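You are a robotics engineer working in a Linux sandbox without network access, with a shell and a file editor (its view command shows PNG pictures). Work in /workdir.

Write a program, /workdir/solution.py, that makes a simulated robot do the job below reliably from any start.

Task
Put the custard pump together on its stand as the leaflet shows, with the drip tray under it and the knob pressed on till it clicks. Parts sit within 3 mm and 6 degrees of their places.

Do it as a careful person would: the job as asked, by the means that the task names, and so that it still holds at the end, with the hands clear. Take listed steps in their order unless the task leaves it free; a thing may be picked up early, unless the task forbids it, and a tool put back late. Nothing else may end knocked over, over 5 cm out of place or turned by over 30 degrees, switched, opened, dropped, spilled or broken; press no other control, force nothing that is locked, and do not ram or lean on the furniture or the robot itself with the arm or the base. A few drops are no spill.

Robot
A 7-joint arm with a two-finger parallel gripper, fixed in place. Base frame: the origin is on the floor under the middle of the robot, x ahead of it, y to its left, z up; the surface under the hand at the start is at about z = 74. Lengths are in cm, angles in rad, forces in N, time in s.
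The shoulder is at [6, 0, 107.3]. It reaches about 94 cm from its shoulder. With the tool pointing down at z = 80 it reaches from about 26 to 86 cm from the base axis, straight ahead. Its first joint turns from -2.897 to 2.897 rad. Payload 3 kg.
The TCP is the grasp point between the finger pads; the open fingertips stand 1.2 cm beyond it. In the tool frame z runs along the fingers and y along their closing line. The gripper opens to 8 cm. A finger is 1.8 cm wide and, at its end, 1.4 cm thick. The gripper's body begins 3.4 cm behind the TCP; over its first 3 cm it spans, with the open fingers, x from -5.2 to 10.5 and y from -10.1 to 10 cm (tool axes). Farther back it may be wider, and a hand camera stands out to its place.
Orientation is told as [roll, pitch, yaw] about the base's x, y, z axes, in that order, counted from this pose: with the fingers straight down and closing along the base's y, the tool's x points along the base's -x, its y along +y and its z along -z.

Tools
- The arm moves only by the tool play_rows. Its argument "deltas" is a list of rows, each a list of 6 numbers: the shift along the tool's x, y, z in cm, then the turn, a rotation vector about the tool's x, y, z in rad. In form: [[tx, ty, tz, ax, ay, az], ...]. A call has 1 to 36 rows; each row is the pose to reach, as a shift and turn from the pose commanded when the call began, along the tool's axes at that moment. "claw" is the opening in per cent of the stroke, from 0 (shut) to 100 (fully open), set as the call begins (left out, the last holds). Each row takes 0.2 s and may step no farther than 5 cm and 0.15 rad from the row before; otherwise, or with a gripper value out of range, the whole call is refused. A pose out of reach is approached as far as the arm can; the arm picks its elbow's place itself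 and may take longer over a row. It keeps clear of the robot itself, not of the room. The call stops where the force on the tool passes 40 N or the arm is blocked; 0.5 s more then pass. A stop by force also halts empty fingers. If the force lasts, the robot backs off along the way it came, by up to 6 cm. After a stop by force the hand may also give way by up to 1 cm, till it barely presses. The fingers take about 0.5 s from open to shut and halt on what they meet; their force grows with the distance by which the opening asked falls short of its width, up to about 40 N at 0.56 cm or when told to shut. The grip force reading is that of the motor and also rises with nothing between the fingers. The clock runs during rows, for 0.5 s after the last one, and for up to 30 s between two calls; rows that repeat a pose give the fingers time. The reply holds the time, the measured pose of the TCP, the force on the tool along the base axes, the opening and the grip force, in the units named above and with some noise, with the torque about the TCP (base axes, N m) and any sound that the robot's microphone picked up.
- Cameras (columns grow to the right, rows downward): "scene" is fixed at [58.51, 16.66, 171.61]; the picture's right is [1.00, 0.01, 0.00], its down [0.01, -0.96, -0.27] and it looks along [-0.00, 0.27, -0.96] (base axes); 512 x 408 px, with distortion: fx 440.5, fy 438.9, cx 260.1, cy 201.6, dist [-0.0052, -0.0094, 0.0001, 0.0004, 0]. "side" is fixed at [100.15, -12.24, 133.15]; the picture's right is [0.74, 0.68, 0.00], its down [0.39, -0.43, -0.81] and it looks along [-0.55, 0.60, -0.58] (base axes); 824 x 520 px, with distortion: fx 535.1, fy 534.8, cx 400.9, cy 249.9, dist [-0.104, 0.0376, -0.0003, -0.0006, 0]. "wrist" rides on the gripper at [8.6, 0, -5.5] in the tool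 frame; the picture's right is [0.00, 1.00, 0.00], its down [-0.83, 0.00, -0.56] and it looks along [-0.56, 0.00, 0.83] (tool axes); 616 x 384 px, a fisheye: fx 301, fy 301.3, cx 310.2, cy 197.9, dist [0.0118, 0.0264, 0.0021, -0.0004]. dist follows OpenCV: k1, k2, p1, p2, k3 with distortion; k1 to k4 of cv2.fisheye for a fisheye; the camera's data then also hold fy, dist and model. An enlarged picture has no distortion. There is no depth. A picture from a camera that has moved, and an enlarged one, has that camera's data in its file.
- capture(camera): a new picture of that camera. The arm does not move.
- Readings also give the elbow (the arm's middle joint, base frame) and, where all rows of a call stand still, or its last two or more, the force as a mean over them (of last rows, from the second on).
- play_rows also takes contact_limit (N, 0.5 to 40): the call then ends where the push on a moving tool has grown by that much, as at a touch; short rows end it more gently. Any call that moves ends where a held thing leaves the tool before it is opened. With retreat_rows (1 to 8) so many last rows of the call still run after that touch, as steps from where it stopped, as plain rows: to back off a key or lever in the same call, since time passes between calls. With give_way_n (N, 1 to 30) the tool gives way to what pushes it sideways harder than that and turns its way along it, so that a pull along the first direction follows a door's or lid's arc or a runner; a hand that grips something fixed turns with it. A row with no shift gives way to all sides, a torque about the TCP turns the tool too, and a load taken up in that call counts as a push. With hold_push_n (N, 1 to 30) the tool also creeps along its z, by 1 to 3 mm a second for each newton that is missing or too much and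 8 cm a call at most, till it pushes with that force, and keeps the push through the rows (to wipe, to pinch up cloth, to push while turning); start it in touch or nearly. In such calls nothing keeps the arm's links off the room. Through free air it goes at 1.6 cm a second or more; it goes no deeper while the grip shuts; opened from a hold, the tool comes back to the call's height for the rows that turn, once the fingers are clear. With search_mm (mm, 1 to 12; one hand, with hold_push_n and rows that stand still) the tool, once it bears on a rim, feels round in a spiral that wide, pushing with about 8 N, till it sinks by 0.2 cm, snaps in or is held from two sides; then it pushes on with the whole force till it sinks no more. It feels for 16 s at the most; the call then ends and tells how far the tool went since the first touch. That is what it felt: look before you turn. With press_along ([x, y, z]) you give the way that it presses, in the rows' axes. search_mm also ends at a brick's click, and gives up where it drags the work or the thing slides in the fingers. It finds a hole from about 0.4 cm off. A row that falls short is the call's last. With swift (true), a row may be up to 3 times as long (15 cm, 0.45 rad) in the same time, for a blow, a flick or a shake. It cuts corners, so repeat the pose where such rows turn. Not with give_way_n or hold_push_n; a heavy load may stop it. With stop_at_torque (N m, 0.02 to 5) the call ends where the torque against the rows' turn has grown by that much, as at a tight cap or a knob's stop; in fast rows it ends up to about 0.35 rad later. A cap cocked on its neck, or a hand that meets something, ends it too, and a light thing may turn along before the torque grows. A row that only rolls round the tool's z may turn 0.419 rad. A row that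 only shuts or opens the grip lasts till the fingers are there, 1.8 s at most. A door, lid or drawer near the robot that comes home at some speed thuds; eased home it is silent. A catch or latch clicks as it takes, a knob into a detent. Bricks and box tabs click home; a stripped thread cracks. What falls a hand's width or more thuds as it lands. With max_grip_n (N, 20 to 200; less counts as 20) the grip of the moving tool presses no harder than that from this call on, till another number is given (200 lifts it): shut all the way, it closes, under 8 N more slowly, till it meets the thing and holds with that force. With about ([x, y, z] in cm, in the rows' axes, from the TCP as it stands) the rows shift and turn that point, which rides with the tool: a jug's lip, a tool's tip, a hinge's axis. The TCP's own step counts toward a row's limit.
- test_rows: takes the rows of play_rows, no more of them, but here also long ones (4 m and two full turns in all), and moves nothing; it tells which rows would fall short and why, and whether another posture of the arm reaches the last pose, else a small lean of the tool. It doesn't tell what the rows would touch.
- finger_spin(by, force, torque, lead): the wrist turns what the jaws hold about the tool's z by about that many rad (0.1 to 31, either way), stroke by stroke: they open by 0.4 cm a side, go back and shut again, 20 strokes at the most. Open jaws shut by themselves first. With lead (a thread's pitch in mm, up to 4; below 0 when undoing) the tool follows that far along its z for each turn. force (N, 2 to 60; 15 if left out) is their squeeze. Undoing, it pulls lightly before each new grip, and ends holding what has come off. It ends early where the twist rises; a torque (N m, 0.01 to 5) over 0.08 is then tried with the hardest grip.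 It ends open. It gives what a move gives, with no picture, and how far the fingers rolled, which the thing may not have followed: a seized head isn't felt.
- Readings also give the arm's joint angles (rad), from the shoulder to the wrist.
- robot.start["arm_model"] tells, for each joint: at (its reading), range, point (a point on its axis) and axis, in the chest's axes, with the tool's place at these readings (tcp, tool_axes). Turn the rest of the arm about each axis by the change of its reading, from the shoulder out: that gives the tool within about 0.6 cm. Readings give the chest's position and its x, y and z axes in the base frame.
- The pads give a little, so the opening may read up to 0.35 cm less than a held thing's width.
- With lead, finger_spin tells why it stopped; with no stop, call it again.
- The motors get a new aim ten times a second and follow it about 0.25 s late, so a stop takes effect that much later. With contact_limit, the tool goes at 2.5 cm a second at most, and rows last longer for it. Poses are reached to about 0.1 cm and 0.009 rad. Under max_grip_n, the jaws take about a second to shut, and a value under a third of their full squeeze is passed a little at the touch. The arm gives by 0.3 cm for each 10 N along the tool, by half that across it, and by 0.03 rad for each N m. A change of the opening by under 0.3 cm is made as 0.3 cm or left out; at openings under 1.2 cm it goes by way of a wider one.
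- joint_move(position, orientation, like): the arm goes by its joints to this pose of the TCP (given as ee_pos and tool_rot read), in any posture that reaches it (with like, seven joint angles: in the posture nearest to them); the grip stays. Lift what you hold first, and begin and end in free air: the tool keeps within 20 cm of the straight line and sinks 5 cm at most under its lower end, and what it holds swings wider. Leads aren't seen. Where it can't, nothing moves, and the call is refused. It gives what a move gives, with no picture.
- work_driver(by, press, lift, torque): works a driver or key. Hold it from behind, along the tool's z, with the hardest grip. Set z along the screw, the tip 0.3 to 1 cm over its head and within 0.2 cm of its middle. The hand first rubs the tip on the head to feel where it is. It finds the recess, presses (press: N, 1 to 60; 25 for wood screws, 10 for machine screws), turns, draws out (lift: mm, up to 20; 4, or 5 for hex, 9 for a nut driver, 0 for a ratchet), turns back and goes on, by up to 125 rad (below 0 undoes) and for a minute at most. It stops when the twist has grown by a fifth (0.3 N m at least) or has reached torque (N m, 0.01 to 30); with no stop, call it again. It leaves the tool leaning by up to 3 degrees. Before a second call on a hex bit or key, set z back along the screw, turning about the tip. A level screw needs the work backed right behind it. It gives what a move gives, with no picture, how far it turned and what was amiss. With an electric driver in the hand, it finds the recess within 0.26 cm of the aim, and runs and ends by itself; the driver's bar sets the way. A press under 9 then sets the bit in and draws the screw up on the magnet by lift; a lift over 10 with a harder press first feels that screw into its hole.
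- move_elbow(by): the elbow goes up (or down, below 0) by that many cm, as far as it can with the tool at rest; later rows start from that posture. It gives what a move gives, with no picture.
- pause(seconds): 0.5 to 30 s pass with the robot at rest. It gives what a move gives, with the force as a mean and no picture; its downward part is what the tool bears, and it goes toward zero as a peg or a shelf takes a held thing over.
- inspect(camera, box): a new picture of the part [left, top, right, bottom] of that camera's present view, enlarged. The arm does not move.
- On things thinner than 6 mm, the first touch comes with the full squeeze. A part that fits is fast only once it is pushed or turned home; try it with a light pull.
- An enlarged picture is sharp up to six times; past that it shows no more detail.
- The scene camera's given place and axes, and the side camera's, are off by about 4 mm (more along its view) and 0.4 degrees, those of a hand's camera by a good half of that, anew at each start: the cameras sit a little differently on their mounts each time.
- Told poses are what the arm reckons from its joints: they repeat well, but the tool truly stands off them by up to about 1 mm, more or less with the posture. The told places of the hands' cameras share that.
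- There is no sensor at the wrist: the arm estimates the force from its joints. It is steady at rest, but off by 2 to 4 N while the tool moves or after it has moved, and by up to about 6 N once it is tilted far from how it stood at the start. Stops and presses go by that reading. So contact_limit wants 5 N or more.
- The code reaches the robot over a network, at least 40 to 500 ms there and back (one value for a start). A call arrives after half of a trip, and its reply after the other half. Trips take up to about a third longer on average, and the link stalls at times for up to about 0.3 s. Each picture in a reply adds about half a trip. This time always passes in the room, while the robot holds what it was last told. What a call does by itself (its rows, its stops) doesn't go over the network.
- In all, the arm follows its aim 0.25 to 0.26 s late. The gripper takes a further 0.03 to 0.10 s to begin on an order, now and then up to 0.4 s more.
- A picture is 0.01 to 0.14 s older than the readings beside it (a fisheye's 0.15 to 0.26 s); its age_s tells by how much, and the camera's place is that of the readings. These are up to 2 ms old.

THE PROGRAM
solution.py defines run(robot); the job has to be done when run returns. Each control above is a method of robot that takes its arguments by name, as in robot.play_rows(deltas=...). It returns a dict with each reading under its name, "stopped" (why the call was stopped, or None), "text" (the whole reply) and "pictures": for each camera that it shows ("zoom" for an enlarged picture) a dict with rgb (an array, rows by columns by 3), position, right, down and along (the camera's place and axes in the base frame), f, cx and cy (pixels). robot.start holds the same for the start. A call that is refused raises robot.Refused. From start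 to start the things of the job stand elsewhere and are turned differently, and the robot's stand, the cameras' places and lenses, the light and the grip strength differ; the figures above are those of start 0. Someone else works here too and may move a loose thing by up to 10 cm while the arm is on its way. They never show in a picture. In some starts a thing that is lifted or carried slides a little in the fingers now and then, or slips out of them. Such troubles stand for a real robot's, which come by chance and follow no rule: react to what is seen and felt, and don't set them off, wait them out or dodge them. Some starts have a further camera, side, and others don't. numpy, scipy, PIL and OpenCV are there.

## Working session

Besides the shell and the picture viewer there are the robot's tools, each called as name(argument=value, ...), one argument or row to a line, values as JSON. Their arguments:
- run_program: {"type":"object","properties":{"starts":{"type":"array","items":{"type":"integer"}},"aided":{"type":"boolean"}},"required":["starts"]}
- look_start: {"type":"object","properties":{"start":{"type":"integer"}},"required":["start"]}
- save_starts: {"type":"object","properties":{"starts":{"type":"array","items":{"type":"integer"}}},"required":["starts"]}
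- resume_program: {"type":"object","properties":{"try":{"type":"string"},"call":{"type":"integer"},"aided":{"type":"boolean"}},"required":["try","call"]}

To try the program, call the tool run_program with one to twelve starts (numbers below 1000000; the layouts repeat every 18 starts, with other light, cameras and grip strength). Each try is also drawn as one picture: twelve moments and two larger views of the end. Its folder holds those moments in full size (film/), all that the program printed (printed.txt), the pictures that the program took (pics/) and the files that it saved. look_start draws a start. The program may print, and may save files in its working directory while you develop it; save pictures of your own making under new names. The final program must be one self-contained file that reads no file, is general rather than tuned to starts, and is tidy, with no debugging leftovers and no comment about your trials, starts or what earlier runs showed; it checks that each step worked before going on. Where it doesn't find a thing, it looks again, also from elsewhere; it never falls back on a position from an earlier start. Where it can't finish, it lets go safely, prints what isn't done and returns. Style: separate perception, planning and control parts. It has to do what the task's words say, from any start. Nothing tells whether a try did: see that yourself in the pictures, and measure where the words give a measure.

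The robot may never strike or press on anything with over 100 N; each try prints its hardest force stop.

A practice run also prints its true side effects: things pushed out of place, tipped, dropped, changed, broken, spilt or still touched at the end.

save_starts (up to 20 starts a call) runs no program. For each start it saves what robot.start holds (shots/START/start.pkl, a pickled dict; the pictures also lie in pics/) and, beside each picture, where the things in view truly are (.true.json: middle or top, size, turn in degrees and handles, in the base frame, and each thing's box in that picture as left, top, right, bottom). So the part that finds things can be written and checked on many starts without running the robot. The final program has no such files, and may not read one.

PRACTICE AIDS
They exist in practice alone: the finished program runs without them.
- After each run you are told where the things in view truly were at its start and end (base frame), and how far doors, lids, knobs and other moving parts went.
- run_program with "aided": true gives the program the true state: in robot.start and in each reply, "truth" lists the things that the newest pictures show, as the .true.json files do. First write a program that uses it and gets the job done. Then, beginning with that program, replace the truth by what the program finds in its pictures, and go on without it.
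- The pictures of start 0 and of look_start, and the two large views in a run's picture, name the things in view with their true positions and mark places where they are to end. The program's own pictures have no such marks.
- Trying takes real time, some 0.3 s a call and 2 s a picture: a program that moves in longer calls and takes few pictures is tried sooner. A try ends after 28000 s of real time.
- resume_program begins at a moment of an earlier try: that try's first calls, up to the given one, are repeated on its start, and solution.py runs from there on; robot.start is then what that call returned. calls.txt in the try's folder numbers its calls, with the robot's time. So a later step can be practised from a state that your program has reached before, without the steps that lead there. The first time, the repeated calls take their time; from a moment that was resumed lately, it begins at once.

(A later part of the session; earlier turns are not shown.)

```bash
cd /workdir && W=175 ./L 014 6 | grep -B3 -A3 "TROUBLE\|SEATED" | grep -v "^--" | head -90
```

```text
  #57 play_[1] {'claw': 40.0} t98 [53.92, 33.84, 77.13] F[1.6, 0.1, 0.4] w3.23/0 q3=-0.09 
  #58 play_[8]  t100 [54.1, 33.96, 83.97] F[0.3, 0.6, -0.9] w3.23/0 q3=-0.15 
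   seated drip tray 0.42 off seat [ 0.01 -0.05  0.11] err [-0.03  0.09 -0.03] tilt 0.2/0 yaw 0.2
   SEATED drip tray [57.3, 36.7, 76.4] [75.5, 77.3] 0 stand [59.9, 39.1, 77.8]
FIT nozzle (after #59)
PICK nozzle (after #59)
  #60 play_[1] {'claw': 47.5} t104 [54.09, 33.97, 83.97] F[0.3, 0.6, -0.8] w3.84/0 q3=-0.15 
  #75 play_[1] {'claw': 47.5} t129 [58.31, 37.78, 83.16] F[0.9, 0.2, 1.4] w3.84/0 q3=-0.07 
  #76 play_[8]  t131 [58.35, 37.81, 90.15] F[0.5, 0.5, -0.2] w3.84/0 q3=-0.08 
   seated nozzle 0.48 off seat [0.01 0.01 0.04] err [ 0.01  0.16 -0.01] tilt 0.2/0
   SEATED nozzle [58.4, 37.7, 81.4] [79.0, 83.8] 0 stand [59.9, 39.1, 77.8]
FIT seal ring (after #77)
PICK seal ring (after #77)
  #78 play_[1] {'claw': 65.0} t135 [58.36, 37.8, 90.15] F[0.3, 0.6, -0.2] w5.21/0 q3=-0.08 
  #94 play_[1] {'claw': 65.0} t165 [58.39, 37.89, 84.42] F[1.7, 0.8, 0.8] w5.24/0 q3=0.28 
  #95 play_[8]  t168 [58.44, 37.85, 91.42] F[0.5, 1.2, -0.7] w5.24/0 q3=0.31 
   seated seal ring 0.51 off seat [-0.01 -0.01  0.05] err [-0.05  0.14 -0.01] tilt 0.2/0
   SEATED seal ring [58.4, 37.7, 82.0] [81.6, 82.4] 0 stand [59.9, 39.1, 77.8]
FIT barrel (after #96)
PICK barrel (after #96)
  #97 play_[1] {'claw': 60.0} t170 [58.4, 37.87, 91.37] F[1.5, 0.5, 0.3] w4.83/0 q3=0.31 
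  #113 play_[1] {'claw': 60.0} t199 [58.39, 37.9, 86.85] F[0.2, 1.1, 1.6] w4.79/0 q3=0.14 
  #114 play_[8]  t201 [58.33, 37.91, 93.87] F[1.0, 0.8, -0.8] w4.79/0 q3=0.15 
   seated barrel 0.50 off seat [ 0.01  0.06 -0.  ] err [-0.02  0.12 -0.06] tilt 0.1/0
   SEATED barrel [58.4, 37.8, 85.0] [82.4, 87.6] 0 stand [59.9, 39.1, 77.8]
FIT spring (after #115)
PICK spring (after #115)
  #116 play_[1] {'claw': 46.25} t205 [58.33, 37.91, 93.85] F[1.1, 0.9, -0.6] w3.69/0 q3=0.15 
   held spring 0.29/0.00 slid [ 0.09 -0.04 -0.08] turn [-0.08 -0.14  0.  ] err [0.01 0.07 0.04] tilt 0.3/0 nom err [ 0.05  0.17 -0.04] 
  #124 play_[6]  t219 [60.15, 24.15, 80.21] F[1.5, 0.1, -0.5] w2.17/36 q3=0.03 
  #125 play_[12]  t221 [60.19, 25.0, 93.69] F[0.4, -0.4, 0.9] w0.00/28 q3=0.05 heard: thud | stopped in row 6: the held thing left the tool; the commanded pose is now the meas
TROUBLE in fit the arm stopped on its way (stopped in row 6: the held thing left the tool; the commanded pose is now the measured one)
Looking again: the arm stopped on its way (stopped in row 6: the held thing left the tool; the commanded pose is now the measured one).
RECOVER  (after #125)
  #126 play_[1] {'claw': 27.12} t222 [60.19, 25.01, 93.67] F[0.4, -0.3, 0.9] w2.20/0 q3=0.05 
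   held spring 0.30/0.00 slid [-0.02 -0.01 -0.  ] turn [-0.02  0.52 -0.  ] err [ 0.12  0.09 -0.05] tilt 0.5/0 nom err [ 0.09  0.08 -0.05] 
  #145 play_[6]  t256 [60.27, 24.0, 80.22] F[0.1, 0.5, -0.2] w2.17/36 q3=0.03 
  #146 play_[12]  t258 [59.8, 30.43, 94.51] F[1.5, 0.8, 0.1] w0.00/29 q3=0.08 heard: thud | stopped in row 8: the held thing left the tool; the commanded pose is now the measu
TROUBLE in fit the arm stopped on its way (stopped in row 8: the held thing left the tool; the commanded pose is now the measured one)
Looking again: the arm stopped on its way (stopped in row 8: the held thing left the tool; the commanded pose is now the measured one).
RECOVER  (after #146)
  #147 play_[1] {'claw': 27.12} t260 [59.8, 30.42, 94.51] F[1.0, 0.6, 0.3] w2.20/0 q3=0.08 
   held spring 0.28/0.00 slid [-0.02 -0.03 -0.02] turn [-0.02 -0.11 -0.  ] err [ 0.12  0.11 -0.03] tilt 0.3/180 nom err [ 0.09  0.14 -0.05] 
  #166 play_[6]  t294 [65.67, 22.96, 80.2] F[-0.2, 0.6, 0.3] w2.17/36 q3=0.01 
  #167 play_[12]  t296 [64.13, 26.83, 94.39] F[0.2, 0.5, 0.9] w0.00/28 q3=0.05 heard: thud | stopped in row 7: the held thing left the tool; the commanded pose is now the meas
TROUBLE in fit the arm stopped on its way (stopped in row 7: the held thing left the tool; the commanded pose is now the measured one)
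Looking again: the arm stopped on its way (stopped in row 7: the held thing left the tool; the commanded pose is now the measured one).
RECOVER  (after #167)
  #168 play_[1] {'claw': 27.12} t297 [64.15, 26.82, 94.39] F[1.2, 0.2, 0.9] w2.20/0 q3=0.05 
   held spring 0.29/0.00 slid [ 0.   -0.01  0.01] turn [ 0.08  0.28 -0.  ] err [ 0.1   0.07 -0.07] tilt 0.3/180 nom err [ 0.1   0.08 -0.05] 
  #187 play_[6]  t330 [65.5, 23.06, 80.14] F[0.8, 0.5, -0.3] w2.20/36 q3=0.01 
  #188 play_[12]  t332 [63.46, 28.46, 94.29] F[1.5, 0.6, 1.0] w0.00/28 q3=0.07 heard: thud | stopped in row 7: the held thing left the tool; the commanded pose is now the meas
TROUBLE in fit the arm stopped on its way (stopped in row 7: the held thing left the tool; the commanded pose is now the measured one)
Traceback (most recent call last):
<run_path>.Trouble: the arm stopped on its way (stopped in row 7: the held thing left the tool; the commanded pose is now the measured one)
```

```bash
cd /workdir && ls && wc -l src/*.py && cat src/a_head.py src/b_shapes.py src/c_parts.py src/c_robot.py
```

```text
L
build.sh
debug_tail.py
devlib.py
explib.py
leaflets.pkl
measure.py
mkexp.sh
mont.py
mount0.npy
pics
runs
shots
solution.py
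src
start0
test_cal.py
test_find.py
test_plan.py
truthlib.py
truthpose.py
   94 src/a_head.py
  212 src/b_shapes.py
  139 src/c_parts.py
  100 src/c_robot.py
  135 src/d_view.py
  104 src/e_fit.py
  118 src/f_find.py
   80 src/g_table.py
  138 src/h_eyes.py
  281 src/k_plan.py
   95 src/m_arm.py
  322 src/p_job.py
 1818 total
"""Assembles the custard pump on its stand. Lengths are in cm, angles in rad, forces in N."""

import itertools
from dataclasses import dataclass
from functools import cache

import cv2
import numpy as np
from scipy.optimize import least_squares
from scipy.spatial.transform import Rotation

UP = np.array([0.0, 0.0, 1.0])
DOWNWARD = np.diag([-1.0, 1.0, -1.0])


class Trouble(Exception):
    """A step did not work out; the message says what was seen or felt."""


# ======================================================================================
# Poses (4 x 4 matrices)
# ======================================================================================

def pose(position=(0, 0, 0), rotation=None):
    matrix = np.eye(4)
    matrix[:3, 3] = position
    if rotation is not None:
        matrix[:3, :3] = rotation
    return matrix


def turn(rotation_vector):
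    return cv2.Rodrigues(np.array(rotation_vector, float))[0]


def turn_vector(rotation):
    return Rotation.from_matrix(rotation[:3, :3]).as_rotvec()


def upright(x, y, z, yaw=0.0):
    return pose((x, y, z), turn(UP * yaw))


def inverse(matrix):
    return pose(-matrix[:3, :3].T @ matrix[:3, 3], matrix[:3, :3].T)


def carry(matrix, points):
    return np.asarray(points, float) @ matrix[:3, :3].T + matrix[:3, 3]


def shifted(matrix, shift):
    return pose(matrix[:3, 3] + shift, matrix[:3, :3])


def blend(first, last, share):
    spin = turn_vector(first[:3, :3].T @ last[:3, :3])
    return pose(first[:3, 3] + share * (last[:3, 3] - first[:3, 3]),
                first[:3, :3] @ turn(share * spin))


def gap(first, last):
    """Distance and angle between two poses."""
    return (np.linalg.norm(last[:3, 3] - first[:3, 3]),
            np.linalg.norm(turn_vector(first[:3, :3].T @ last[:3, :3])))


def unit(vectors):
    vectors = np.asarray(vectors, float)
    return vectors / np.maximum(np.linalg.norm(vectors, axis=-1, keepdims=True), 1e-9)


def dot(first, second):
    return np.sum(first * second, axis=-1, keepdims=True)


def wrap(angle):
    return (angle + np.pi) % (2 * np.pi) - np.pi


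def heading(vector):
    return np.arctan2(vector[1], vector[0])


def lean(matrix):
    """Angle between a pose's z axis and the vertical."""
    return np.arccos(np.clip(matrix[2, 2], -1, 1))


def turn_onto(source, target):
    """The smallest rotation that takes one direction to another."""
    axis = np.cross(source, target)
    return turn(unit(axis) * np.arctan2(np.linalg.norm(axis), np.dot(source, target)))


# ======================================================================================
# Shapes: each tells how far points are from it and which edges a camera would see
# ======================================================================================

class Turned:
    """A solid of revolution about z, from its outline of (radius, height) corners.

    Corners listed in `smooth` do not show as an edge.
    """

    CELL = 0.02
    ROOM = 2.0

    def __init__(self, outline, smooth=()):
        self.outline = np.array(outline, float)
        self.radius, self.height = self.outline.max(axis=0)
        self.rims = [corner for index, corner in enumerate(self.outline)
                     if corner[0] > 0 and index not in smooth]
        self.extent = np.array([self.radius + self.ROOM, self.height + 2 * self.ROOM])
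        solid = np.zeros(np.int32(self.extent[::-1] / self.CELL) + 2, np.uint8)
        cv2.fillPoly(solid, [np.int32(np.round((self.outline + [0, self.ROOM]) / self.CELL))], 1)
        outside, inside = (cv2.distanceTransform(mask, cv2.DIST_L2, 5) for mask in (1 - solid, solid))
        self.section = (outside - np.maximum(inside - 1, 0)) * self.CELL

    def distance(self, points):
        radius, height = np.hypot(points[..., 0], points[..., 1]), points[..., 2]
        column = np.int32(np.minimum(radius, self.extent[0]) / self.CELL + 0.5)
        row = np.int32(np.clip(height + self.ROOM, 0, self.extent[1]) / self.CELL + 0.5)
        beyond = np.hypot(np.maximum(radius - self.radius, 0),
                          np.maximum(np.abs(height - self.height / 2) - self.height / 2, 0))
        near = self.section[row, column]
        return np.where(beyond > self.ROOM, np.maximum(beyond, near), near)

    def contains(self, points):
        return self.distance(points) < -0.015

    def edges(self, eye, spacing):
        """Points and directions of the rims, and of the outline as seen from `eye`."""
        points, directions = [], []
        for radius, height in self.rims:
            angle = np.linspace(0, 2 * np.pi, int(2 * np.pi * radius / spacing) + 4, endpoint=False)
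            points.append(np.c_[radius * np.cos(angle), radius * np.sin(angle), height + 0 * angle])
            directions.append(np.c_[-np.sin(angle), np.cos(angle), 0 * angle])
        for low, high in zip(self.outline, np.roll(self.outline, -1, axis=0)):
            out, rise = high - low
            if rise < 0.25 or min(low[0], high[0]) == 0:
                continue
            cosine = (low[0] + out / rise * (eye[2] - low[1])) / max(np.hypot(*eye[:2]), 1e-6)
            if abs(cosine) >= 1:
                continue
            count = int(np.hypot(out, rise) / spacing) + 1
            radius, height = (low + (np.arange(count)[:, None] + 0.5) / count * (high - low)).T
            for angle in heading(eye) + np.array([-1, 1]) * np.arccos(cosine):
                points.append(np.c_[radius * np.cos(angle), radius * np.sin(angle), height])
                directions.append(np.tile(unit([out * np.cos(angle), out * np.sin(angle), rise]),
                                          (count, 1)))
        return np.vstack(points), np.vstack(directions)


@dataclass(eq=False)
class Slab:
    """An upright prism over a rectangle with rounded corners, hollow if `wall` is given."""

    x: tuple
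    y: tuple
    z: tuple
    corner: float = 0.0
    wall: float = 0.0

    def _sideways(self, points):
        across = np.abs(points[..., 0] - sum(self.x) / 2) - (self.x[1] - self.x[0]) / 2 + self.corner
        along = np.abs(points[..., 1] - sum(self.y) / 2) - (self.y[1] - self.y[0]) / 2 + self.corner
        return (np.hypot(np.maximum(across, 0), np.maximum(along, 0))
                + np.minimum(np.maximum(across, along), 0) - self.corner)

    def distance(self, points):
        side = self._sideways(points)
        level = np.abs(points[..., 2] - sum(self.z) / 2) - (self.z[1] - self.z[0]) / 2
        return np.hypot(np.maximum(side, 0), np.maximum(level, 0)) + np.minimum(np.maximum(side, level), 0)

    def contains(self, points):
        side = self._sideways(points)
        solid = (side < -0.03) & (points[..., 2] > self.z[0] + 0.03) & (points[..., 2] < self.z[1] - 0.03)
        return solid & (side > 0.03 - self.wall) if self.wall else solid

    def border(self, spacing, inset=0.0):
        """Points and directions round the rectangle."""
        radius = max(self.corner - inset, 0.0)
        keep = inset + radius
        (left, right), (near, far) = self.x, self.y
        centres = np.array([[right - keep, far - keep], [left + keep, far - keep],
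                            [left + keep, near + keep], [right - keep, near + keep]])
        points, angles = [], []
        for index, centre in enumerate(centres):
            count = int(radius * np.pi / 2 / spacing)
            arc = (index + (np.arange(count) + 0.5) / max(count, 1)) * np.pi / 2
            run = centres[(index + 1) % 4] - centre
            count = int(np.linalg.norm(run) / spacing)
            share = (np.arange(count)[:, None] + 0.5) / max(count, 1)
            angles += [arc, np.full(count, (index + 1) * np.pi / 2)]
            points += [np.tile(centre, (len(arc), 1)), centre + share * run]
        angle = np.concatenate(angles)
        return (np.vstack(points) + radius * np.c_[np.cos(angle), np.sin(angle)],
                np.c_[-np.sin(angle), np.cos(angle), 0 * angle])

    def edges(self, eye, spacing):
        loops = [(0.0, self.z[0]), (0.0, self.z[1])] + ([(self.wall, self.z[1])] if self.wall else [])
        points, directions = [], []
        for inset, height in loops:
            flat, along = self.border(spacing, inset)
            points.append(np.c_[flat, np.full(len(flat), height)])
            directions.append(along)
        return np.vstack(points), np.vstack(directions)


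class Floor(Slab):
    """A slab that hides things but has no edges of its own."""

    def edges(self, eye, spacing):
        return np.zeros((2, 0, 3))


@dataclass(eq=False)
class Pierced:
    """A shape with an upright hole through it; the hole's wall is a shape of its own."""

    shape: Slab
    centre: tuple
    radius: float

    def distance(self, points):
        return np.maximum(self.shape.distance(points), self._within(points))

    def contains(self, points):
        return self.shape.contains(points) & (self._within(points) < 0)

    def edges(self, eye, spacing):
        return self.shape.edges(eye, spacing)

    def _within(self, points):
        return self.radius - np.hypot(points[..., 0] - self.centre[0], points[..., 1] - self.centre[1])


@dataclass(eq=False)
class Coil:
    """A wire wound about z, ending above the x axis."""

    middle: float
    wire: float
    height: float
    turns: float

    @property
    def radius(self):
        return self.middle + self.wire

    def distance(self, points):
        return np.hypot(np.maximum(np.hypot(points[..., 0], points[..., 1]) - self.radius, 0),
                        np.maximum(np.abs(points[..., 2] - self.height / 2) - self.height / 2, 0))

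    def contains(self, points):
        pitch = (self.height - 2 * self.wire) / self.turns
        phase = np.arctan2(points[..., 1], points[..., 0]) / (2 * np.pi)
        below = np.round((self.height - self.wire - points[..., 2]) / pitch + phase) - phase
        rise = points[..., 2] - (self.height - self.wire - below * pitch)
        out = np.hypot(points[..., 0], points[..., 1]) - self.middle
        return (below >= 0) & (below <= self.turns) & (np.hypot(out, rise) < self.wire - 0.025)

    def edges(self, eye, spacing):
        pitch = (self.height - 2 * self.wire) / self.turns
        below = np.arange(0, self.turns, spacing / (2 * np.pi * self.middle))
        cosine, sine = np.cos(-2 * np.pi * below), np.sin(-2 * np.pi * below)
        core = np.c_[self.middle * cosine, self.middle * sine, self.height - self.wire - below * pitch]
        along = unit(np.c_[-sine, cosine, np.full(len(below), pitch / (2 * np.pi * self.middle))])
        aside = self.wire * unit(np.cross(along, eye - core))
        return np.vstack([core + aside, core - aside]), np.vstack([along, along])


class Built:
    """Several shapes, each at its own pose, that move as one."""

    def __init__(self, *members):
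        self.members = [member if isinstance(member, tuple) else (member, np.eye(4)) for member in members]

    def distance(self, points):
        return np.min([shape.distance(carry(inverse(place), points)) for shape, place in self.members], axis=0)

    def contains(self, points):
        return np.any([shape.contains(carry(np.linalg.inv(place), points))
                       for shape, place in self.members], axis=0)

    def edges(self, eye, spacing):
        points, directions = [], []
        for shape, place in self.members:
            at, along = shape.edges(carry(np.linalg.inv(place), eye), spacing)
            points.append(carry(place, at))
            directions.append(along @ place[:3, :3].T)
        return np.vstack(points), np.vstack(directions)


@cache
def skeleton(shape):
    """Points along a shape's edges."""
    return shape.edges(1e3 * UP, 0.7)[0]


@cache
def bounds(shape):
    """The middle and the half sizes of the box round a shape."""
    low, high = skeleton(shape).min(axis=0), skeleton(shape).max(axis=0)
    return (low + high) / 2, (high - low) / 2 + 0.1

# ======================================================================================
# The pump's parts and the other things on the table
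# ======================================================================================

@dataclass(frozen=True)
class Look:
    """How a thing shows from above: a band of one colour at one height. `least` is the score that tells it."""

    least: float
    colour: str
    height: float
    inner: float
    outer: float
    rim: float = 0.0
    turns: int = 1


@dataclass(frozen=True)
class Hold:
    """Where the fingers take a part (in its own axes), how wide it is there and their opening."""

    point: tuple
    width: float
    opening: float
    squeeze_to: float = 0.0


@dataclass(frozen=True)
class Seat:
    """Where a part's foot sits over the stand's foot, what it slides on, and for how far.

    A part is let go `drop` above its seat where the hand cannot follow it all the way.
    """

    height: float
    onto: str
    travel: float
    drop: float = 0.0


@dataclass(frozen=True, eq=False)
class Kind:
    name: str
    shape: object
    look: Look
    hold: Hold = None
    seat: Seat = None


TABLE_LEVEL = 74.0
HOLE = np.array([0.0, -2.0, 7.6])
BORE = Turned([(0.85, 0), (1.3, 0), (1.3, 1.2), (0.95, 1.2), (0.85, 1.1)], smooth=(1, 2))
STAND = Kind(
    "stand",
    Built(Slab((-6.5, 6.5), (-8, 8), (0.3, 1.41), 0.15),
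          Slab((4.2, 4.9), (-5.0, 2.7), (1.4, 2.02)), Slab((-4.9, -4.2), (-5.0, 2.7), (1.4, 2.02)),
          Slab((-4.2, 4.2), (2.15, 2.7), (1.4, 2.02)),
          Pierced(Slab((-2.1, 2.1), (-4.2, 7.4), (6.4, 7.6), 1.1), HOLE[:2], 1.1),
          (BORE, pose(HOLE - 1.2 * UP)),
          (Turned([(0, 0), (1.2, 0), (1.2, 5), (0, 5)], smooth=(1, 2)), pose((0, 5.4, 1.4)))),
    Look(0.5, "blue", 2.0, 0.0, 6.5, turns=36))

TRAY = Kind(
    "drip tray",
    Built(Slab((-4, 4), (-4, 4), (0.27, 1.38), 0.72, wall=0.27), Floor((-3.9, 3.9), (-3.9, 3.9), (0.05, 0.35), 0.72),
          Slab((-0.68, 0.68), (-7.2, -3.9), (0.18, 1.8), 0.15)),
    Look(0.75, "white", 1.0, 0.0, 4.0, turns=36),
    Hold((0, -5.9, 1.55), 1.35, 3.2), Seat(1.4, "stand", 6.8))
NOZZLE = Kind(
    "nozzle",
    Turned([(0, 0), (0.48, 0), (0.8, 0.9), (0.8, 2.6), (1.2, 2.6), (1.2, 4.65), (1.05, 4.8), (0.5, 4.8),
            (0.5, 4.0), (0, 4.0)], smooth=(8,)),
    Look(0.7, "yellow", 4.6, 0.0, 1.2, 1.2),
    Hold((0, 0, 4.3), 2.35, 3.8), Seat(5.0, "stand", 2.6))
RING = Kind(
    "seal ring",
    Turned([(1.35, 0), (1.85, 0), (1.9, 0.05), (1.9, 0.75), (1.85, 0.8), (1.35, 0.8), (1.25, 0.7), (1.25, 0.1)],
           smooth=(0, 1, 4)),
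    Look(0.6, "red", 0.7, 1.25, 1.9, 1.9),
    Hold((0, 0, 1.33), 3.6, 5.2, squeeze_to=3.6), Seat(7.6, "nozzle", 2.2, drop=1.5))
BARREL = Kind(
    "barrel",
    Turned([(1.4, 0), (1.7, 0), (1.7, 5.15), (1.66, 5.2), (1.4, 5.2), (1.27, 5.06), (1.27, 0.14)],
           smooth=(0, 3, 6)),
    Look(0.75, "dark", 5.1, 0.0, 1.25, 1.6),
    Hold((0, 0, 4.4), 3.35, 4.8), Seat(8.4, "nozzle", 1.4))
SPRING = Kind(
    "spring", Coil(0.985, 0.16, 2.64, 5),
    Look(0.4, "green", 2.0, 0.5, 1.15, turns=8),
    Hold((0, 0, 2.7), 2.2, 3.7), Seat(9.8, "barrel", 3.8, drop=2.6))
HOPPER = Kind(
    "hopper",
    Turned([(1.9, 0), (2.2, 0), (2.2, 2.0), (5.3, 4.6), (5.3, 7.2), (5.12, 7.2), (5.05, 7.13), (5.05, 4.85),
            (1.3, 1.8), (1.3, 1.6), (1.76, 1.6), (1.76, 0.14)], smooth=(0, 5, 9, 10, 11)),
    Look(0.6, "", 7.2, 0.0, 5.3, 5.2),
    Hold((0, 5.15, 6.6), 0.35, 2.4), Seat(12.0, "barrel", 1.6))
PLUNGER = Kind(
    "plunger",
    Turned([(0, 0), (1.05, 0), (1.2, 0.15), (1.2, 2.0), (0.5, 2.15), (0.5, 11.05), (0.35, 11.2), (0, 11.2)],
           smooth=(1, 4)),
    Look(0.5, "white", 2.5, 0.5, 1.2, 1.25),
    Hold((0, 0, 10.3), 0.95, 2.6), Seat(12.4, "hopper", 1.6))
SIEVE = Kind(
    "sieve",
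    Turned([(0.68, 0), (4.86, 0), (4.86, 0.95), (4.52, 0.95), (4.52, 0.3), (0.9, 0.3), (0.9, 2.08), (0.68, 2.1),
            (0.55, 1.95), (0.55, 0.13)], smooth=(0, 5, 9)),
    Look(0.7, "yellow", 0.9, 0.0, 4.85, 4.85),
    Hold((0, 0, 2.45), 1.7, 3.2), Seat(16.7, "plunger", 6.9, drop=1.6))
LID = Kind(
    "lid",
    Turned([(0.7, 0.6), (4.5, 0.6), (4.5, 0), (4.8, 0), (4.95, 0.15), (4.95, 0.6), (5.41, 0.6), (5.41, 0.89),
            (5.32, 1.01), (1.1, 1.0), (1.1, 2.55), (1.05, 2.6), (0.76, 2.6), (0.55, 2.4), (0.55, 0.75)],
           smooth=(0, 1, 2, 3, 5, 9, 11, 14)),
    Look(0.9, "white", 1.0, 1.2, 5.4, 5.4),
    Hold((0, 0, 2.55), 2.1, 3.6), Seat(18.6, "plunger", 4.4))
KNOB = Kind(
    "knob",
    Turned([(0.66, 0), (1.2, 0), (1.2, 1.0), (1.65, 1.0), (1.9, 1.25), (1.9, 2.19), (1.4, 2.7), (0, 2.7),
            (0, 1.6), (0.52, 1.6), (0.52, 0.14)], smooth=(0, 2, 6, 9, 10)),
    Look(0.8, "dark", 2.2, 0.0, 1.9, 1.9),
    Hold((0, 0, 2.1), 3.65, 5.2), Seat(22.0, "plunger", 1.6))

STEPS = (TRAY, NOZZLE, RING, BARREL, SPRING, HOPPER, PLUNGER, SIEVE, LID, KNOB)

HOLDER = Kind(
    "parts holder",
    Built(Pierced(Slab((-5.5, 5.5), (-2.25, 2.25), (0, 2.3), 0.6), (2.75, 0), 1.4)),
    Look(0.65, "brown", 2.0, 0.0, 2.6, turns=36))
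FINDING_ORDER = (SIEVE, LID, HOLDER, PLUNGER, HOPPER, TRAY, RING, SPRING, KNOB, NOZZLE, BARREL)
POCKET = np.array([2.75, 0.0, 0.5])
TARTLET = Kind(
    "tartlet", Turned([(0, 0.4), (1.8, 0.4), (2.55, 2.5), (1.9, 2.7), (0, 2.7)], smooth=(1,)),
    Look(1.0, "yellow", 2.5, 0.0, 1.8, 1.9))
UNDER_TARTLET = Turned([(0, 0), (6, 0), (6, 0.8), (0, 0.8)])
LEAFLET_SIZE = np.array([42.0, 30.3])
LEAFLET_SLOPE = np.radians(62)
LEAFLET = Built((Slab((-21, 21), (0, LEAFLET_SIZE[1]), (-0.2, 0)), pose((0, 0, 0.15), turn([LEAFLET_SLOPE, 0, 0]))))



# ======================================================================================
# The robot's body
# ======================================================================================

SHOULDER = np.array([6.0, 0.0, 107.3])
UPPER_ARM, FOREARM, WRIST_OFFSET, TOOL_LENGTH = 32.66, 39.28, 8.8, 20.7
UPPER_KINK, FORE_KINK = 0.255, 0.212
TWIST_MIDDLE, TWIST_SPAN = -0.785, 2.7
FINGERTIP, FINGER_HALF_WIDTH, STROKE = 1.2, 0.9, 8.0


def twist_within_range(angle):
    return wrap(angle - TWIST_MIDDLE) + TWIST_MIDDLE


class Posture:
    """Where the arm's joints are, with the elbow up, for an array of tool poses."""

    def __init__(self, tools):
        self.axis = tools[:, :3, 2]
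        self.neck = tools[:, :3, 3] - TOOL_LENGTH * self.axis
        self.forearm = outward = unit((self.neck - SHOULDER) * [1, 1, 0])
        for _ in range(8):
            square = np.cross(UP, outward)
            hinge = np.cross(self.axis, self.forearm)
            hinge = hinge * np.sign(dot(hinge, -square)) - 0.03 * square
            self.hinge = unit(hinge - dot(hinge, self.axis) * self.axis)
            ahead = np.cross(self.hinge, self.axis)
            self.wrist = self.neck - WRIST_OFFSET * ahead
            outward = unit((self.wrist - SHOULDER) * [1, 1, 0])
            span = np.linalg.norm(self.wrist - SHOULDER, axis=1, keepdims=True)
            pitch = np.arcsin((self.wrist - SHOULDER)[:, 2:] / span)
            rise, dip = (np.arccos(np.clip((near ** 2 + span ** 2 - far ** 2) / (2 * near * span), -1, 1))
                         for near, far in ((UPPER_ARM, FOREARM), (FOREARM, UPPER_ARM)))
            self.elbow = SHOULDER + UPPER_ARM * (np.cos(pitch + rise) * outward + np.sin(pitch + rise) * UP)
            self.forearm = np.cos(pitch - dip - FORE_KINK) * outward + np.sin(pitch - dip - FORE_KINK) * UP
        self.spare = UPPER_ARM + FOREARM - span[:, 0]
        self.joints = np.hstack([
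            np.arctan2(outward[:, 1:2], outward[:, :1]), np.pi / 2 - pitch - rise - UPPER_KINK, 0 * span,
            rise + dip + UPPER_KINK + FORE_KINK,
            np.arctan2(dot(np.cross(-square, self.hinge), self.forearm), dot(-square, self.hinge)),
            np.arctan2(dot(self.forearm, ahead), dot(self.forearm, self.axis)),
            twist_within_range(np.arctan2(dot(np.cross(-ahead, tools[:, :3, 0]), self.axis),
                                          dot(-ahead, tools[:, :3, 0])))])

    def balls(self):
        """Centres and radii of balls that cover the arm from the shoulder to the hand."""
        left, back, square = -self.hinge, -self.forearm, unit(np.cross(UP, self.wrist - SHOULDER))
        spots = [(self.wrist + aside * left, 5.3) for aside in (-3.3, 0, 4, 7.8)]
        spots += [(self.neck + along * self.axis, 5.0) for along in (-3.4, 0, 3, 6)]
        spots += [((self.neck + self.wrist) / 2, 5.3)]
        spots += [(self.wrist + along * back + aside * left, radius) for along, aside, radius in
                  ((4, 8.5, 4.5), (8, 8, 4.5), (12, 7, 4.5), (16, 5, 5), (20, 2, 6), (24, 0, 6.2), (29, 0, 6.5), (34, 0, 7))]
        spots += [(self.elbow + aside * square, 6.0) for aside in (-5.5, 0, 5.5)]
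        spots += [(SHOULDER + share * (self.elbow - SHOULDER), 8.5) for share in np.linspace(0, 0.8, 5)]
        return np.stack([np.c_[centres, np.full(len(centres), radius)] for centres, radius in spots], axis=1)


def packed(x, y, z, radius, spacing):
    """Balls of one radius that fill a box, as rows of centre and radius."""
    axes = [np.linspace(low + radius, high - radius, int(np.ceil((high - low - 2 * radius) / spacing)) + 1)
            for low, high in (x, y, z)]
    return np.array([(*centre, radius) for centre in itertools.product(*axes)])


def finger_boxes(opening):
    half = opening / 2
    return [(x, tuple(sorted((side * half, side * (half + thickness)))), z)
            for x, thickness, z in (((-0.9, 0.9), 1.4, (-0.8, 1.2)), ((-1.05, 1.05), 2.0, (-2.0, -0.8)),
                                    ((-1.05, 1.05), 2.6, (-3.4, -2.0))) for side in (-1, 1)]


def finger_screens(opening, tool):
    """The fingers as things that hide what is behind them, a little enlarged."""
    return [(Slab(*((low - 0.1, high + 0.1) for low, high in box)), tool) for box in finger_boxes(opening)]


@cache
def hand_balls(opening):
    """Balls that cover the hand, in the tool's axes, grown by the gap that each must keep."""
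    fingers = np.vstack([packed(*box, 0.1, 0.75) for box in finger_boxes(opening)])
    body = np.vstack([packed((-2.1, 2.1), (-10.3, 10.3), (-5.4, -3.4), 1.0, 1.2),
                      packed((-3.2, 3.2), (-10.3, 10.3), (-10.5, -4.8), 1.6, 1.7),
                      packed((-5.2, -2.5), (-1.7, 1.7), (-8.5, -4.5), 0.7, 1.2),
                      packed((7.4, 10.9), (-1.5, 1.5), (-8.0, -4.3), 0.9, 1.2),
                      packed((3.0, 9.0), (-1.2, 1.2), (-11.0, -6.5), 1.2, 1.5)])
    return np.vstack([fingers + [0, 0, 0, 0.1], body + [0, 0, 0, 0.5]])


def placed(balls, tools):
    """Balls that ride with the tool, for each of the tool poses."""
    centres = balls[:, :3] @ tools[:, :3, :3].transpose(0, 2, 1) + tools[:, None, :3, 3]
    return np.concatenate([centres, np.broadcast_to(balls[:, 3:], centres.shape[:2] + (1,))], axis=2)


def tool_rotation(yaw, tilt=0.0):
    """The tool pointing down, turned by yaw; a positive tilt lowers the side that bears the camera."""
    return turn(UP * yaw) @ turn([0, -tilt, 0]) @ DOWNWARD
```

```bash
cd /workdir && cat src/p_job.py
```

```text
# ======================================================================================
# The job
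# ======================================================================================

class Job:
    def __init__(self, robot):
        self.arm = Arm(robot)
        self.eyes = Eyes(robot, self.arm)
        self.table = None
        self.load = None
        self.calibrated = False

    def travel(self, goal):
        up, across, down = route(self.table, self.arm.aim, goal, self.arm.opening, self.load)
        if self.load is not None or len(across) < 5:
            self.arm.move([*up, *across, *down])
            return
        if len(up) > 1:
            self.arm.move(up)
        self.arm.swing(across)
        if len(down) > 1:
            self.arm.move(down)

    def screens(self, view, kind, place):
        held = [] if self.load is None or self.load.kind is kind else [(self.load.kind.shape, self.arm.tool @ self.load.place)]
        return self.eyes.screens(view, self.table.solids([kind]) + held, carry(place, bounds(kind.shape)[0]))

    def find_stand(self):
        """Finds the stand and the leaflet behind it, if need be after turning the arm aside."""
        azimuth, radius, height, *rest = to_polar(self.arm.aim)
        for aside in (0, -0.5, 0.5):
            if aside:
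                self.arm.swing([from_polar([azimuth + aside, min(radius, 38), max(height, TABLE_LEVEL + 32), *rest])])
            for camera in self.eyes.fixed:
                lens = self.eyes.lens(camera)
                middle = lens.eye + lens.camera[:3, 2] * (TABLE_LEVEL - lens.eye[2]) / lens.camera[2, 2]
                place = self.eyes.find(camera, self.eyes.overview(camera, middle, 55, []), STAND)
                if place is not None:
                    self.table = Table(TABLE_LEVEL, {STAND: place}, [], [])
                    leaflet = self.eyes.overview(camera, place[:3, 3], 48, []).find_leaflet(place[:3, 3])
                    self.table.others.append((LEAFLET, leaflet.place))
                    return
        raise Trouble("the stand is not to be seen")

    def viewpoints(self):
        """Brings the arm to one place after another, and names a camera to look with from each."""
        for tool in parking_poses(self.table, self.eyes.lens("scene").eye, self.arm.aim):
            self.travel(tool)
            yield from self.eyes.fixed
        for tool in lookouts(self.table):
            self.travel(tool)
            yield "wrist"

    def survey(self):
        """Finds every part that is not fitted yet."""
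        table, known = self.table, dict(self.table.places)
        found = {kind: known[kind] for kind in (STAND, *table.fitted)}
        for camera in self.viewpoints():
            solids = [(kind.shape, place) for kind, place in found.items() if kind is not RING]
            overview = self.eyes.overview(camera, table.centre(), 46, solids + table.others)
            for kind in FINDING_ORDER:
                if kind is HOLDER and len(table.others) == 1:
                    for match in overview.find(TARTLET, 6):
                        if match.score > TARTLET.look.least:
                            table.others += [(TARTLET.shape, match.place), (UNDER_TARTLET, match.place)]
                            overview.cover(TARTLET.shape, match.place)
                if kind in found:
                    continue
                place = None
                if kind is PLUNGER and HOLDER in found:
                    place = self.eyes.find_in_holder(camera, found[HOLDER])
                    if place is not None:
                        found[HOLDER] = place @ pose(-POCKET)
                if place is None:
                    place = self.eyes.find(camera, overview, kind, known.get(kind))
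                if place is not None:
                    found[kind] = table.places[kind] = place
                    if kind is not RING:
                        overview.cover(kind.shape, place)
            if all(kind in found for kind in STEPS):
                break
        table.places = found

    def calibrate(self):
        """Finds the hand camera's mount from views of a big round part from several sides."""
        plans = {kind: calibration_poses(self.table, kind) for kind in (LID, SIEVE)}
        kind = min(plans, key=lambda kind: sum(min(choice.cost, 20) for choice in plans[kind]))
        pictures, places, screens = [], [], []
        for choice in plans[kind]:
            if choice.tools is not None:
                self.travel(choice.tools[0])
                place = places[-1] if places else self.table.places[kind]
                pictures.append(self.eyes.picture_of("wrist", carry(place, skeleton(kind.shape)), 1.8))
                view = View(pictures[-1])
                screens.append(self.screens(view, kind, place))
                match = locate(view, kind.shape, [place], 1.8, np.array([1, 1, 0.3, 0, 0, 0]), screens[-1])
                if match.score < 0.2:
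                    raise Trouble(f"the {kind.name} is not where it was")
                places.append(match.place)
        mount, place, wobble = calibrate(pictures, kind.shape, places, screens, self.table.level)
        self.eyes.mounts["wrist"] = mount
        shift = (place - self.table.places[kind])[:3, 3]
        self.eyes.realign("scene", shift)
        self.table.shift(shift)
        self.calibrated = True

    def look_at(self, kind, span=1.2):
        place = self.table.places[kind]
        view = self.eyes.close("wrist", kind.shape, place, span + 0.4)
        match = measure_standing(view, kind, place, span, self.screens(view, kind, place))
        if match.score < 0.15:
            raise Trouble(f"the {kind.name} is not where it was")
        return match.place

    def pick(self, kind, onward):
        tools = grasp(self.table, kind, onward).tools
        if tools is None:
            raise Trouble(f"the {kind.name} cannot be reached")
        self.arm.set_opening(kind.hold.opening)
        self.travel(tools[0])
        before, place = self.table.places[kind], self.look_at(kind)
        self.table.places[kind] = place
        grip = (place @ inverse(before) if kind is TRAY else pose(place[:3, 3] - before[:3, 3])) @ tools[-1]
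        self.arm.move([shifted(grip, 4.5 * UP)], 1.5)
        if self.arm.feel(grip) > 0.25:
            raise Trouble(f"the hand met something on its way down to the {kind.name}")
        self.arm.grip(kind.hold.squeeze_to)
        if abs(self.arm.width - kind.hold.width) > 0.3:
            raise Trouble(f"the fingers did not close on the {kind.name}")
        missed = inverse(self.arm.tool) @ grip
        missed = pose(missed[:3, 3] * [1, 0, 1], turn(turn_vector(missed) * [0, 1, 0]))
        self.load = Load(kind, missed @ inverse(grip) @ self.table.places.pop(kind))
        self.check_load()
        self.arm.rise(3.5, 0.8)

    def holding(self):
        return self.load is not None and self.arm.width > max(0.5 * self.load.kind.hold.width, 0.12) - 0.05

    def check_load(self):
        """Makes sure that the part is in the hand, and notes where if it has slid."""
        load, tool = self.load, self.arm.tool
        if not self.holding():
            raise Trouble(f"the {load.kind.name} has slipped out of the fingers")
        view = self.eyes.close("wrist", load.kind.shape, tool @ load.place, 1.5)
        match = measure_held(view, load, tool, Built(*finger_screens(self.arm.width, tool)))
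        seen = Match(inverse(tool) @ match.place, match.score)
        if load.seen is None:
            load.seen = seen
        elif seen.score < 0.45 * load.seen.score:
            raise Trouble(f"the {load.kind.name} is not in the fingers as it was")
        elif np.any(np.greater(gap(load.seen.place, seen.place), (0.15, 0.025))):
            load.place, load.seen = seen.place, seen

    def let_go(self, height):
        kind = self.load.kind
        self.table.places[kind], self.load = self.arm.tool @ self.load.place, None
        self.arm.set_opening(kind.hold.opening)
        self.arm.rise(height)

    def put_aside(self, kind, spot):
        self.pick(kind, lambda rest, load: way_down(rest, load, spot))
        self.put_down(spot)

    def put_down(self, spot):
        kind = self.load.kind
        tools = way_down(self.table, self.load, spot).tools
        self.travel(tools[0])
        self.check_load()
        tools = way_down(self.table, self.load, spot).tools
        self.arm.move(tools[:1])
        self.arm.feel(shifted(tools[-1], 0.03 * UP), 0.3)
        self.let_go(LOOK_HEIGHT)
        self.table.places[kind] = self.look_at(kind)

    def mouth(self, kind):
        """The point at which a part meets the one that it goes on."""
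        base = self.table.base_of(kind)
        place = self.table.places[base] @ pose(HOLE * [1, 1, 0] * (base is STAND))
        height = self.table.seat(kind)[2, 3] + kind.seat.travel
        return carry(place, UP * (height - place[2, 3]) / place[2, 2])

    def measure_base(self, kind):
        base = self.table.base_of(kind)
        place = self.table.places[base]
        if base is STAND:
            self.table.move_stand(self.look_at(STAND))
        elif base is PLUNGER:
            view = View(self.eyes.picture_of("wrist", [self.mouth(kind), self.mouth(kind) - 4 * UP], 2.0), self.eyes.mounts["wrist"])
            guesses = [pose(place[:3, 3], turn([x, y, 0])) for x in np.arange(-0.12, 0.13, 0.01) for y in np.arange(-0.12, 0.13, 0.01)]
            screens = self.screens(view, base, place)
            best = Tracing(view, base.shape, place, screens).agreement(place, np.array(guesses), 4.0).argmax()
            self.table.places[base] = polish(view, base.shape, guesses[best], np.array([0.1, 0.1, 0.03, 0.05, 0.05, 0]),
                                             pose(place[:3, 3]), screens, 10.0).place
        else:
            self.table.places[base] = self.look_at(base, 0.6)

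    def sight(self, kind):
        """Brings the held part near its seat and measures both."""
        way = way_in(self.table, self.load).tools
        if way is None:
            raise Trouble(f"the {kind.name} cannot be put in as it is held")
        if kind is TRAY:
            points = carry(self.table.places[STAND], skeleton(STAND.shape)[::8])
        else:
            points = np.array([carry(place, [2.0, 0, 0]) for place in spun(pose(self.mouth(kind)), 12)])
        self.travel(sighting_pose(self.table, self.load, self.arm.opening, way[0],
                                  lambda tool: self.eyes.lens("wrist", tool), points))
        self.check_load()
        self.measure_base(kind)

    def slide_in(self, way):
        self.travel(way[0])
        self.arm.move([shifted(way[1], 0.5 * UP)], 1.0)
        trim = (self.arm.aim - self.arm.tool)[:3, 3] * [1, 1, 0]
        for count, tool in enumerate(way[1:], 1):
            if self.arm.feel(shifted(tool, trim), 0.35) > 0.25:
                self.arm.move(way[:count][::-1], 1.0)
                return False
        return True

    def lower_in(self, kind, way):
        aside = (self.mouth(kind) - self.table.seat(kind)[:3, 3]) * [1, 1, 0]
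        over = shifted(way[-1], aside + (kind.seat.travel - kind.seat.drop) * UP)
        self.travel(shifted(over, HOVER * UP))
        self.arm.move([shifted(over, 0.6 * UP)], 1.0)
        trim = (self.arm.aim - self.arm.tool)[:3, 3] * [1, 1, 0]
        if self.arm.feel(shifted(over, trim - 0.7 * UP), 0.2) < 0.15 and self.arm.feel(shifted(way[-1], trim), 0.3) < 0.3:
            return True
        self.arm.rise(over[2, 3] + HOVER - self.arm.aim[2, 3], 0.8)
        return False

    def seated(self, kind):
        """Looks whether a part is home, and notes where it is."""
        seat = self.table.seat(kind)
        view = self.eyes.close("wrist", kind.shape, seat, 1.5)
        match = measure_seated(view, kind, seat, self.screens(view, kind, seat))
        distance, angle = np.linalg.norm((match.place - seat)[:3, 3]), lean(match.place)
        home = match.score > 0.15 and distance < 0.3 and angle < (0.16 if kind is PLUNGER else 0.06)
        self.table.places[kind] = seat if home and kind is not PLUNGER else match.place
        return home

    def tamp(self, kind, opening):
        """Pushes a part that has stuck down to its seat with the fingertips, on both sides of what it slides on."""
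        above, rotation = self.arm.aim, self.arm.aim[:3, :3]
        top = carry(self.table.seat(kind), kind.shape.height * UP)
        goal = pose(top + (0.05 + FINGER_HALF_WIDTH * abs(rotation[2, 0])) * UP, rotation) @ pose(-FINGERTIP * UP)
        self.arm.set_opening(opening)
        self.arm.move([shifted(goal, (kind.seat.travel + 1.5) * UP)], 1.0)
        self.arm.feel(goal, 0.3)
        self.arm.move([shifted(goal, (kind.seat.travel + 1.5) * UP), above], 1.5)
        self.arm.set_opening(kind.hold.opening)

    def fit(self, kind):
        self.pick(kind, way_in)
        for _ in range(3):
            self.sight(kind)
            way = way_in(self.table, self.load).tools
            if way is not None and (self.slide_in(way) if kind is TRAY else self.lower_in(kind, way)):
                self.let_go(LOOK_HEIGHT + kind.seat.travel * (kind.seat.onto == "plunger") / 2)
                home = self.seated(kind)
                if kind is RING and not home:
                    self.tamp(kind, 2.7)
                    home = self.seated(kind)
                self.table.fitted.append(kind)
                return
        raise Trouble(f"the {kind.name} met something on its way in")

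    def press_knob(self):
        self.arm.set_opening(0.0)
        top = carry(self.table.places[KNOB], KNOB.shape.height * UP)
        self.arm.feel(pose(top + (FINGERTIP + 0.3) * UP, self.arm.aim[:3, :3]))
        self.arm.press(28)
        self.arm.rise(8)
        self.arm.set_opening(STROKE)
        self.seated(KNOB)

    def recover(self):
        """Stands a held part on the table, takes the hand clear and looks where everything is."""
        if self.holding():
            kind = self.load.kind
            table = self.table.with_place(kind, self.arm.tool @ self.load.place)
            spots = [spot for spot in free_spots(table, kind) if way_down(self.table, self.load, spot).tools is not None]
            self.put_down(spots[0])
        else:
            self.load = None
            self.arm.set_opening(max(self.arm.opening, self.arm.width + 1))
            self.arm.rise(5)
        self.survey()

    def advance(self):
        """Takes the next step."""
        missing = [kind.name for kind in STEPS if kind not in self.table.places]
        if missing:
            raise Trouble(f"the {missing[0]} is not to be seen")
        if not self.calibrated:
            self.calibrate()
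        elif (move := preparation(self.table, STEPS[len(self.table.fitted)])) is not None:
            self.put_aside(*move)
        else:
            self.fit(STEPS[len(self.table.fitted)])

    def assemble(self):
        troubles = 0
        while len(self.table.fitted) < len(STEPS):
            try:
                self.advance()
            except Trouble as trouble:
                troubles += 1
                if troubles > 3:
                    raise
                print(f"Looking again: {trouble}.")
                self.recover()
        self.press_knob()


def run(robot):
    job = Job(robot)
    job.find_stand()
    job.survey()
    job.assemble()
```

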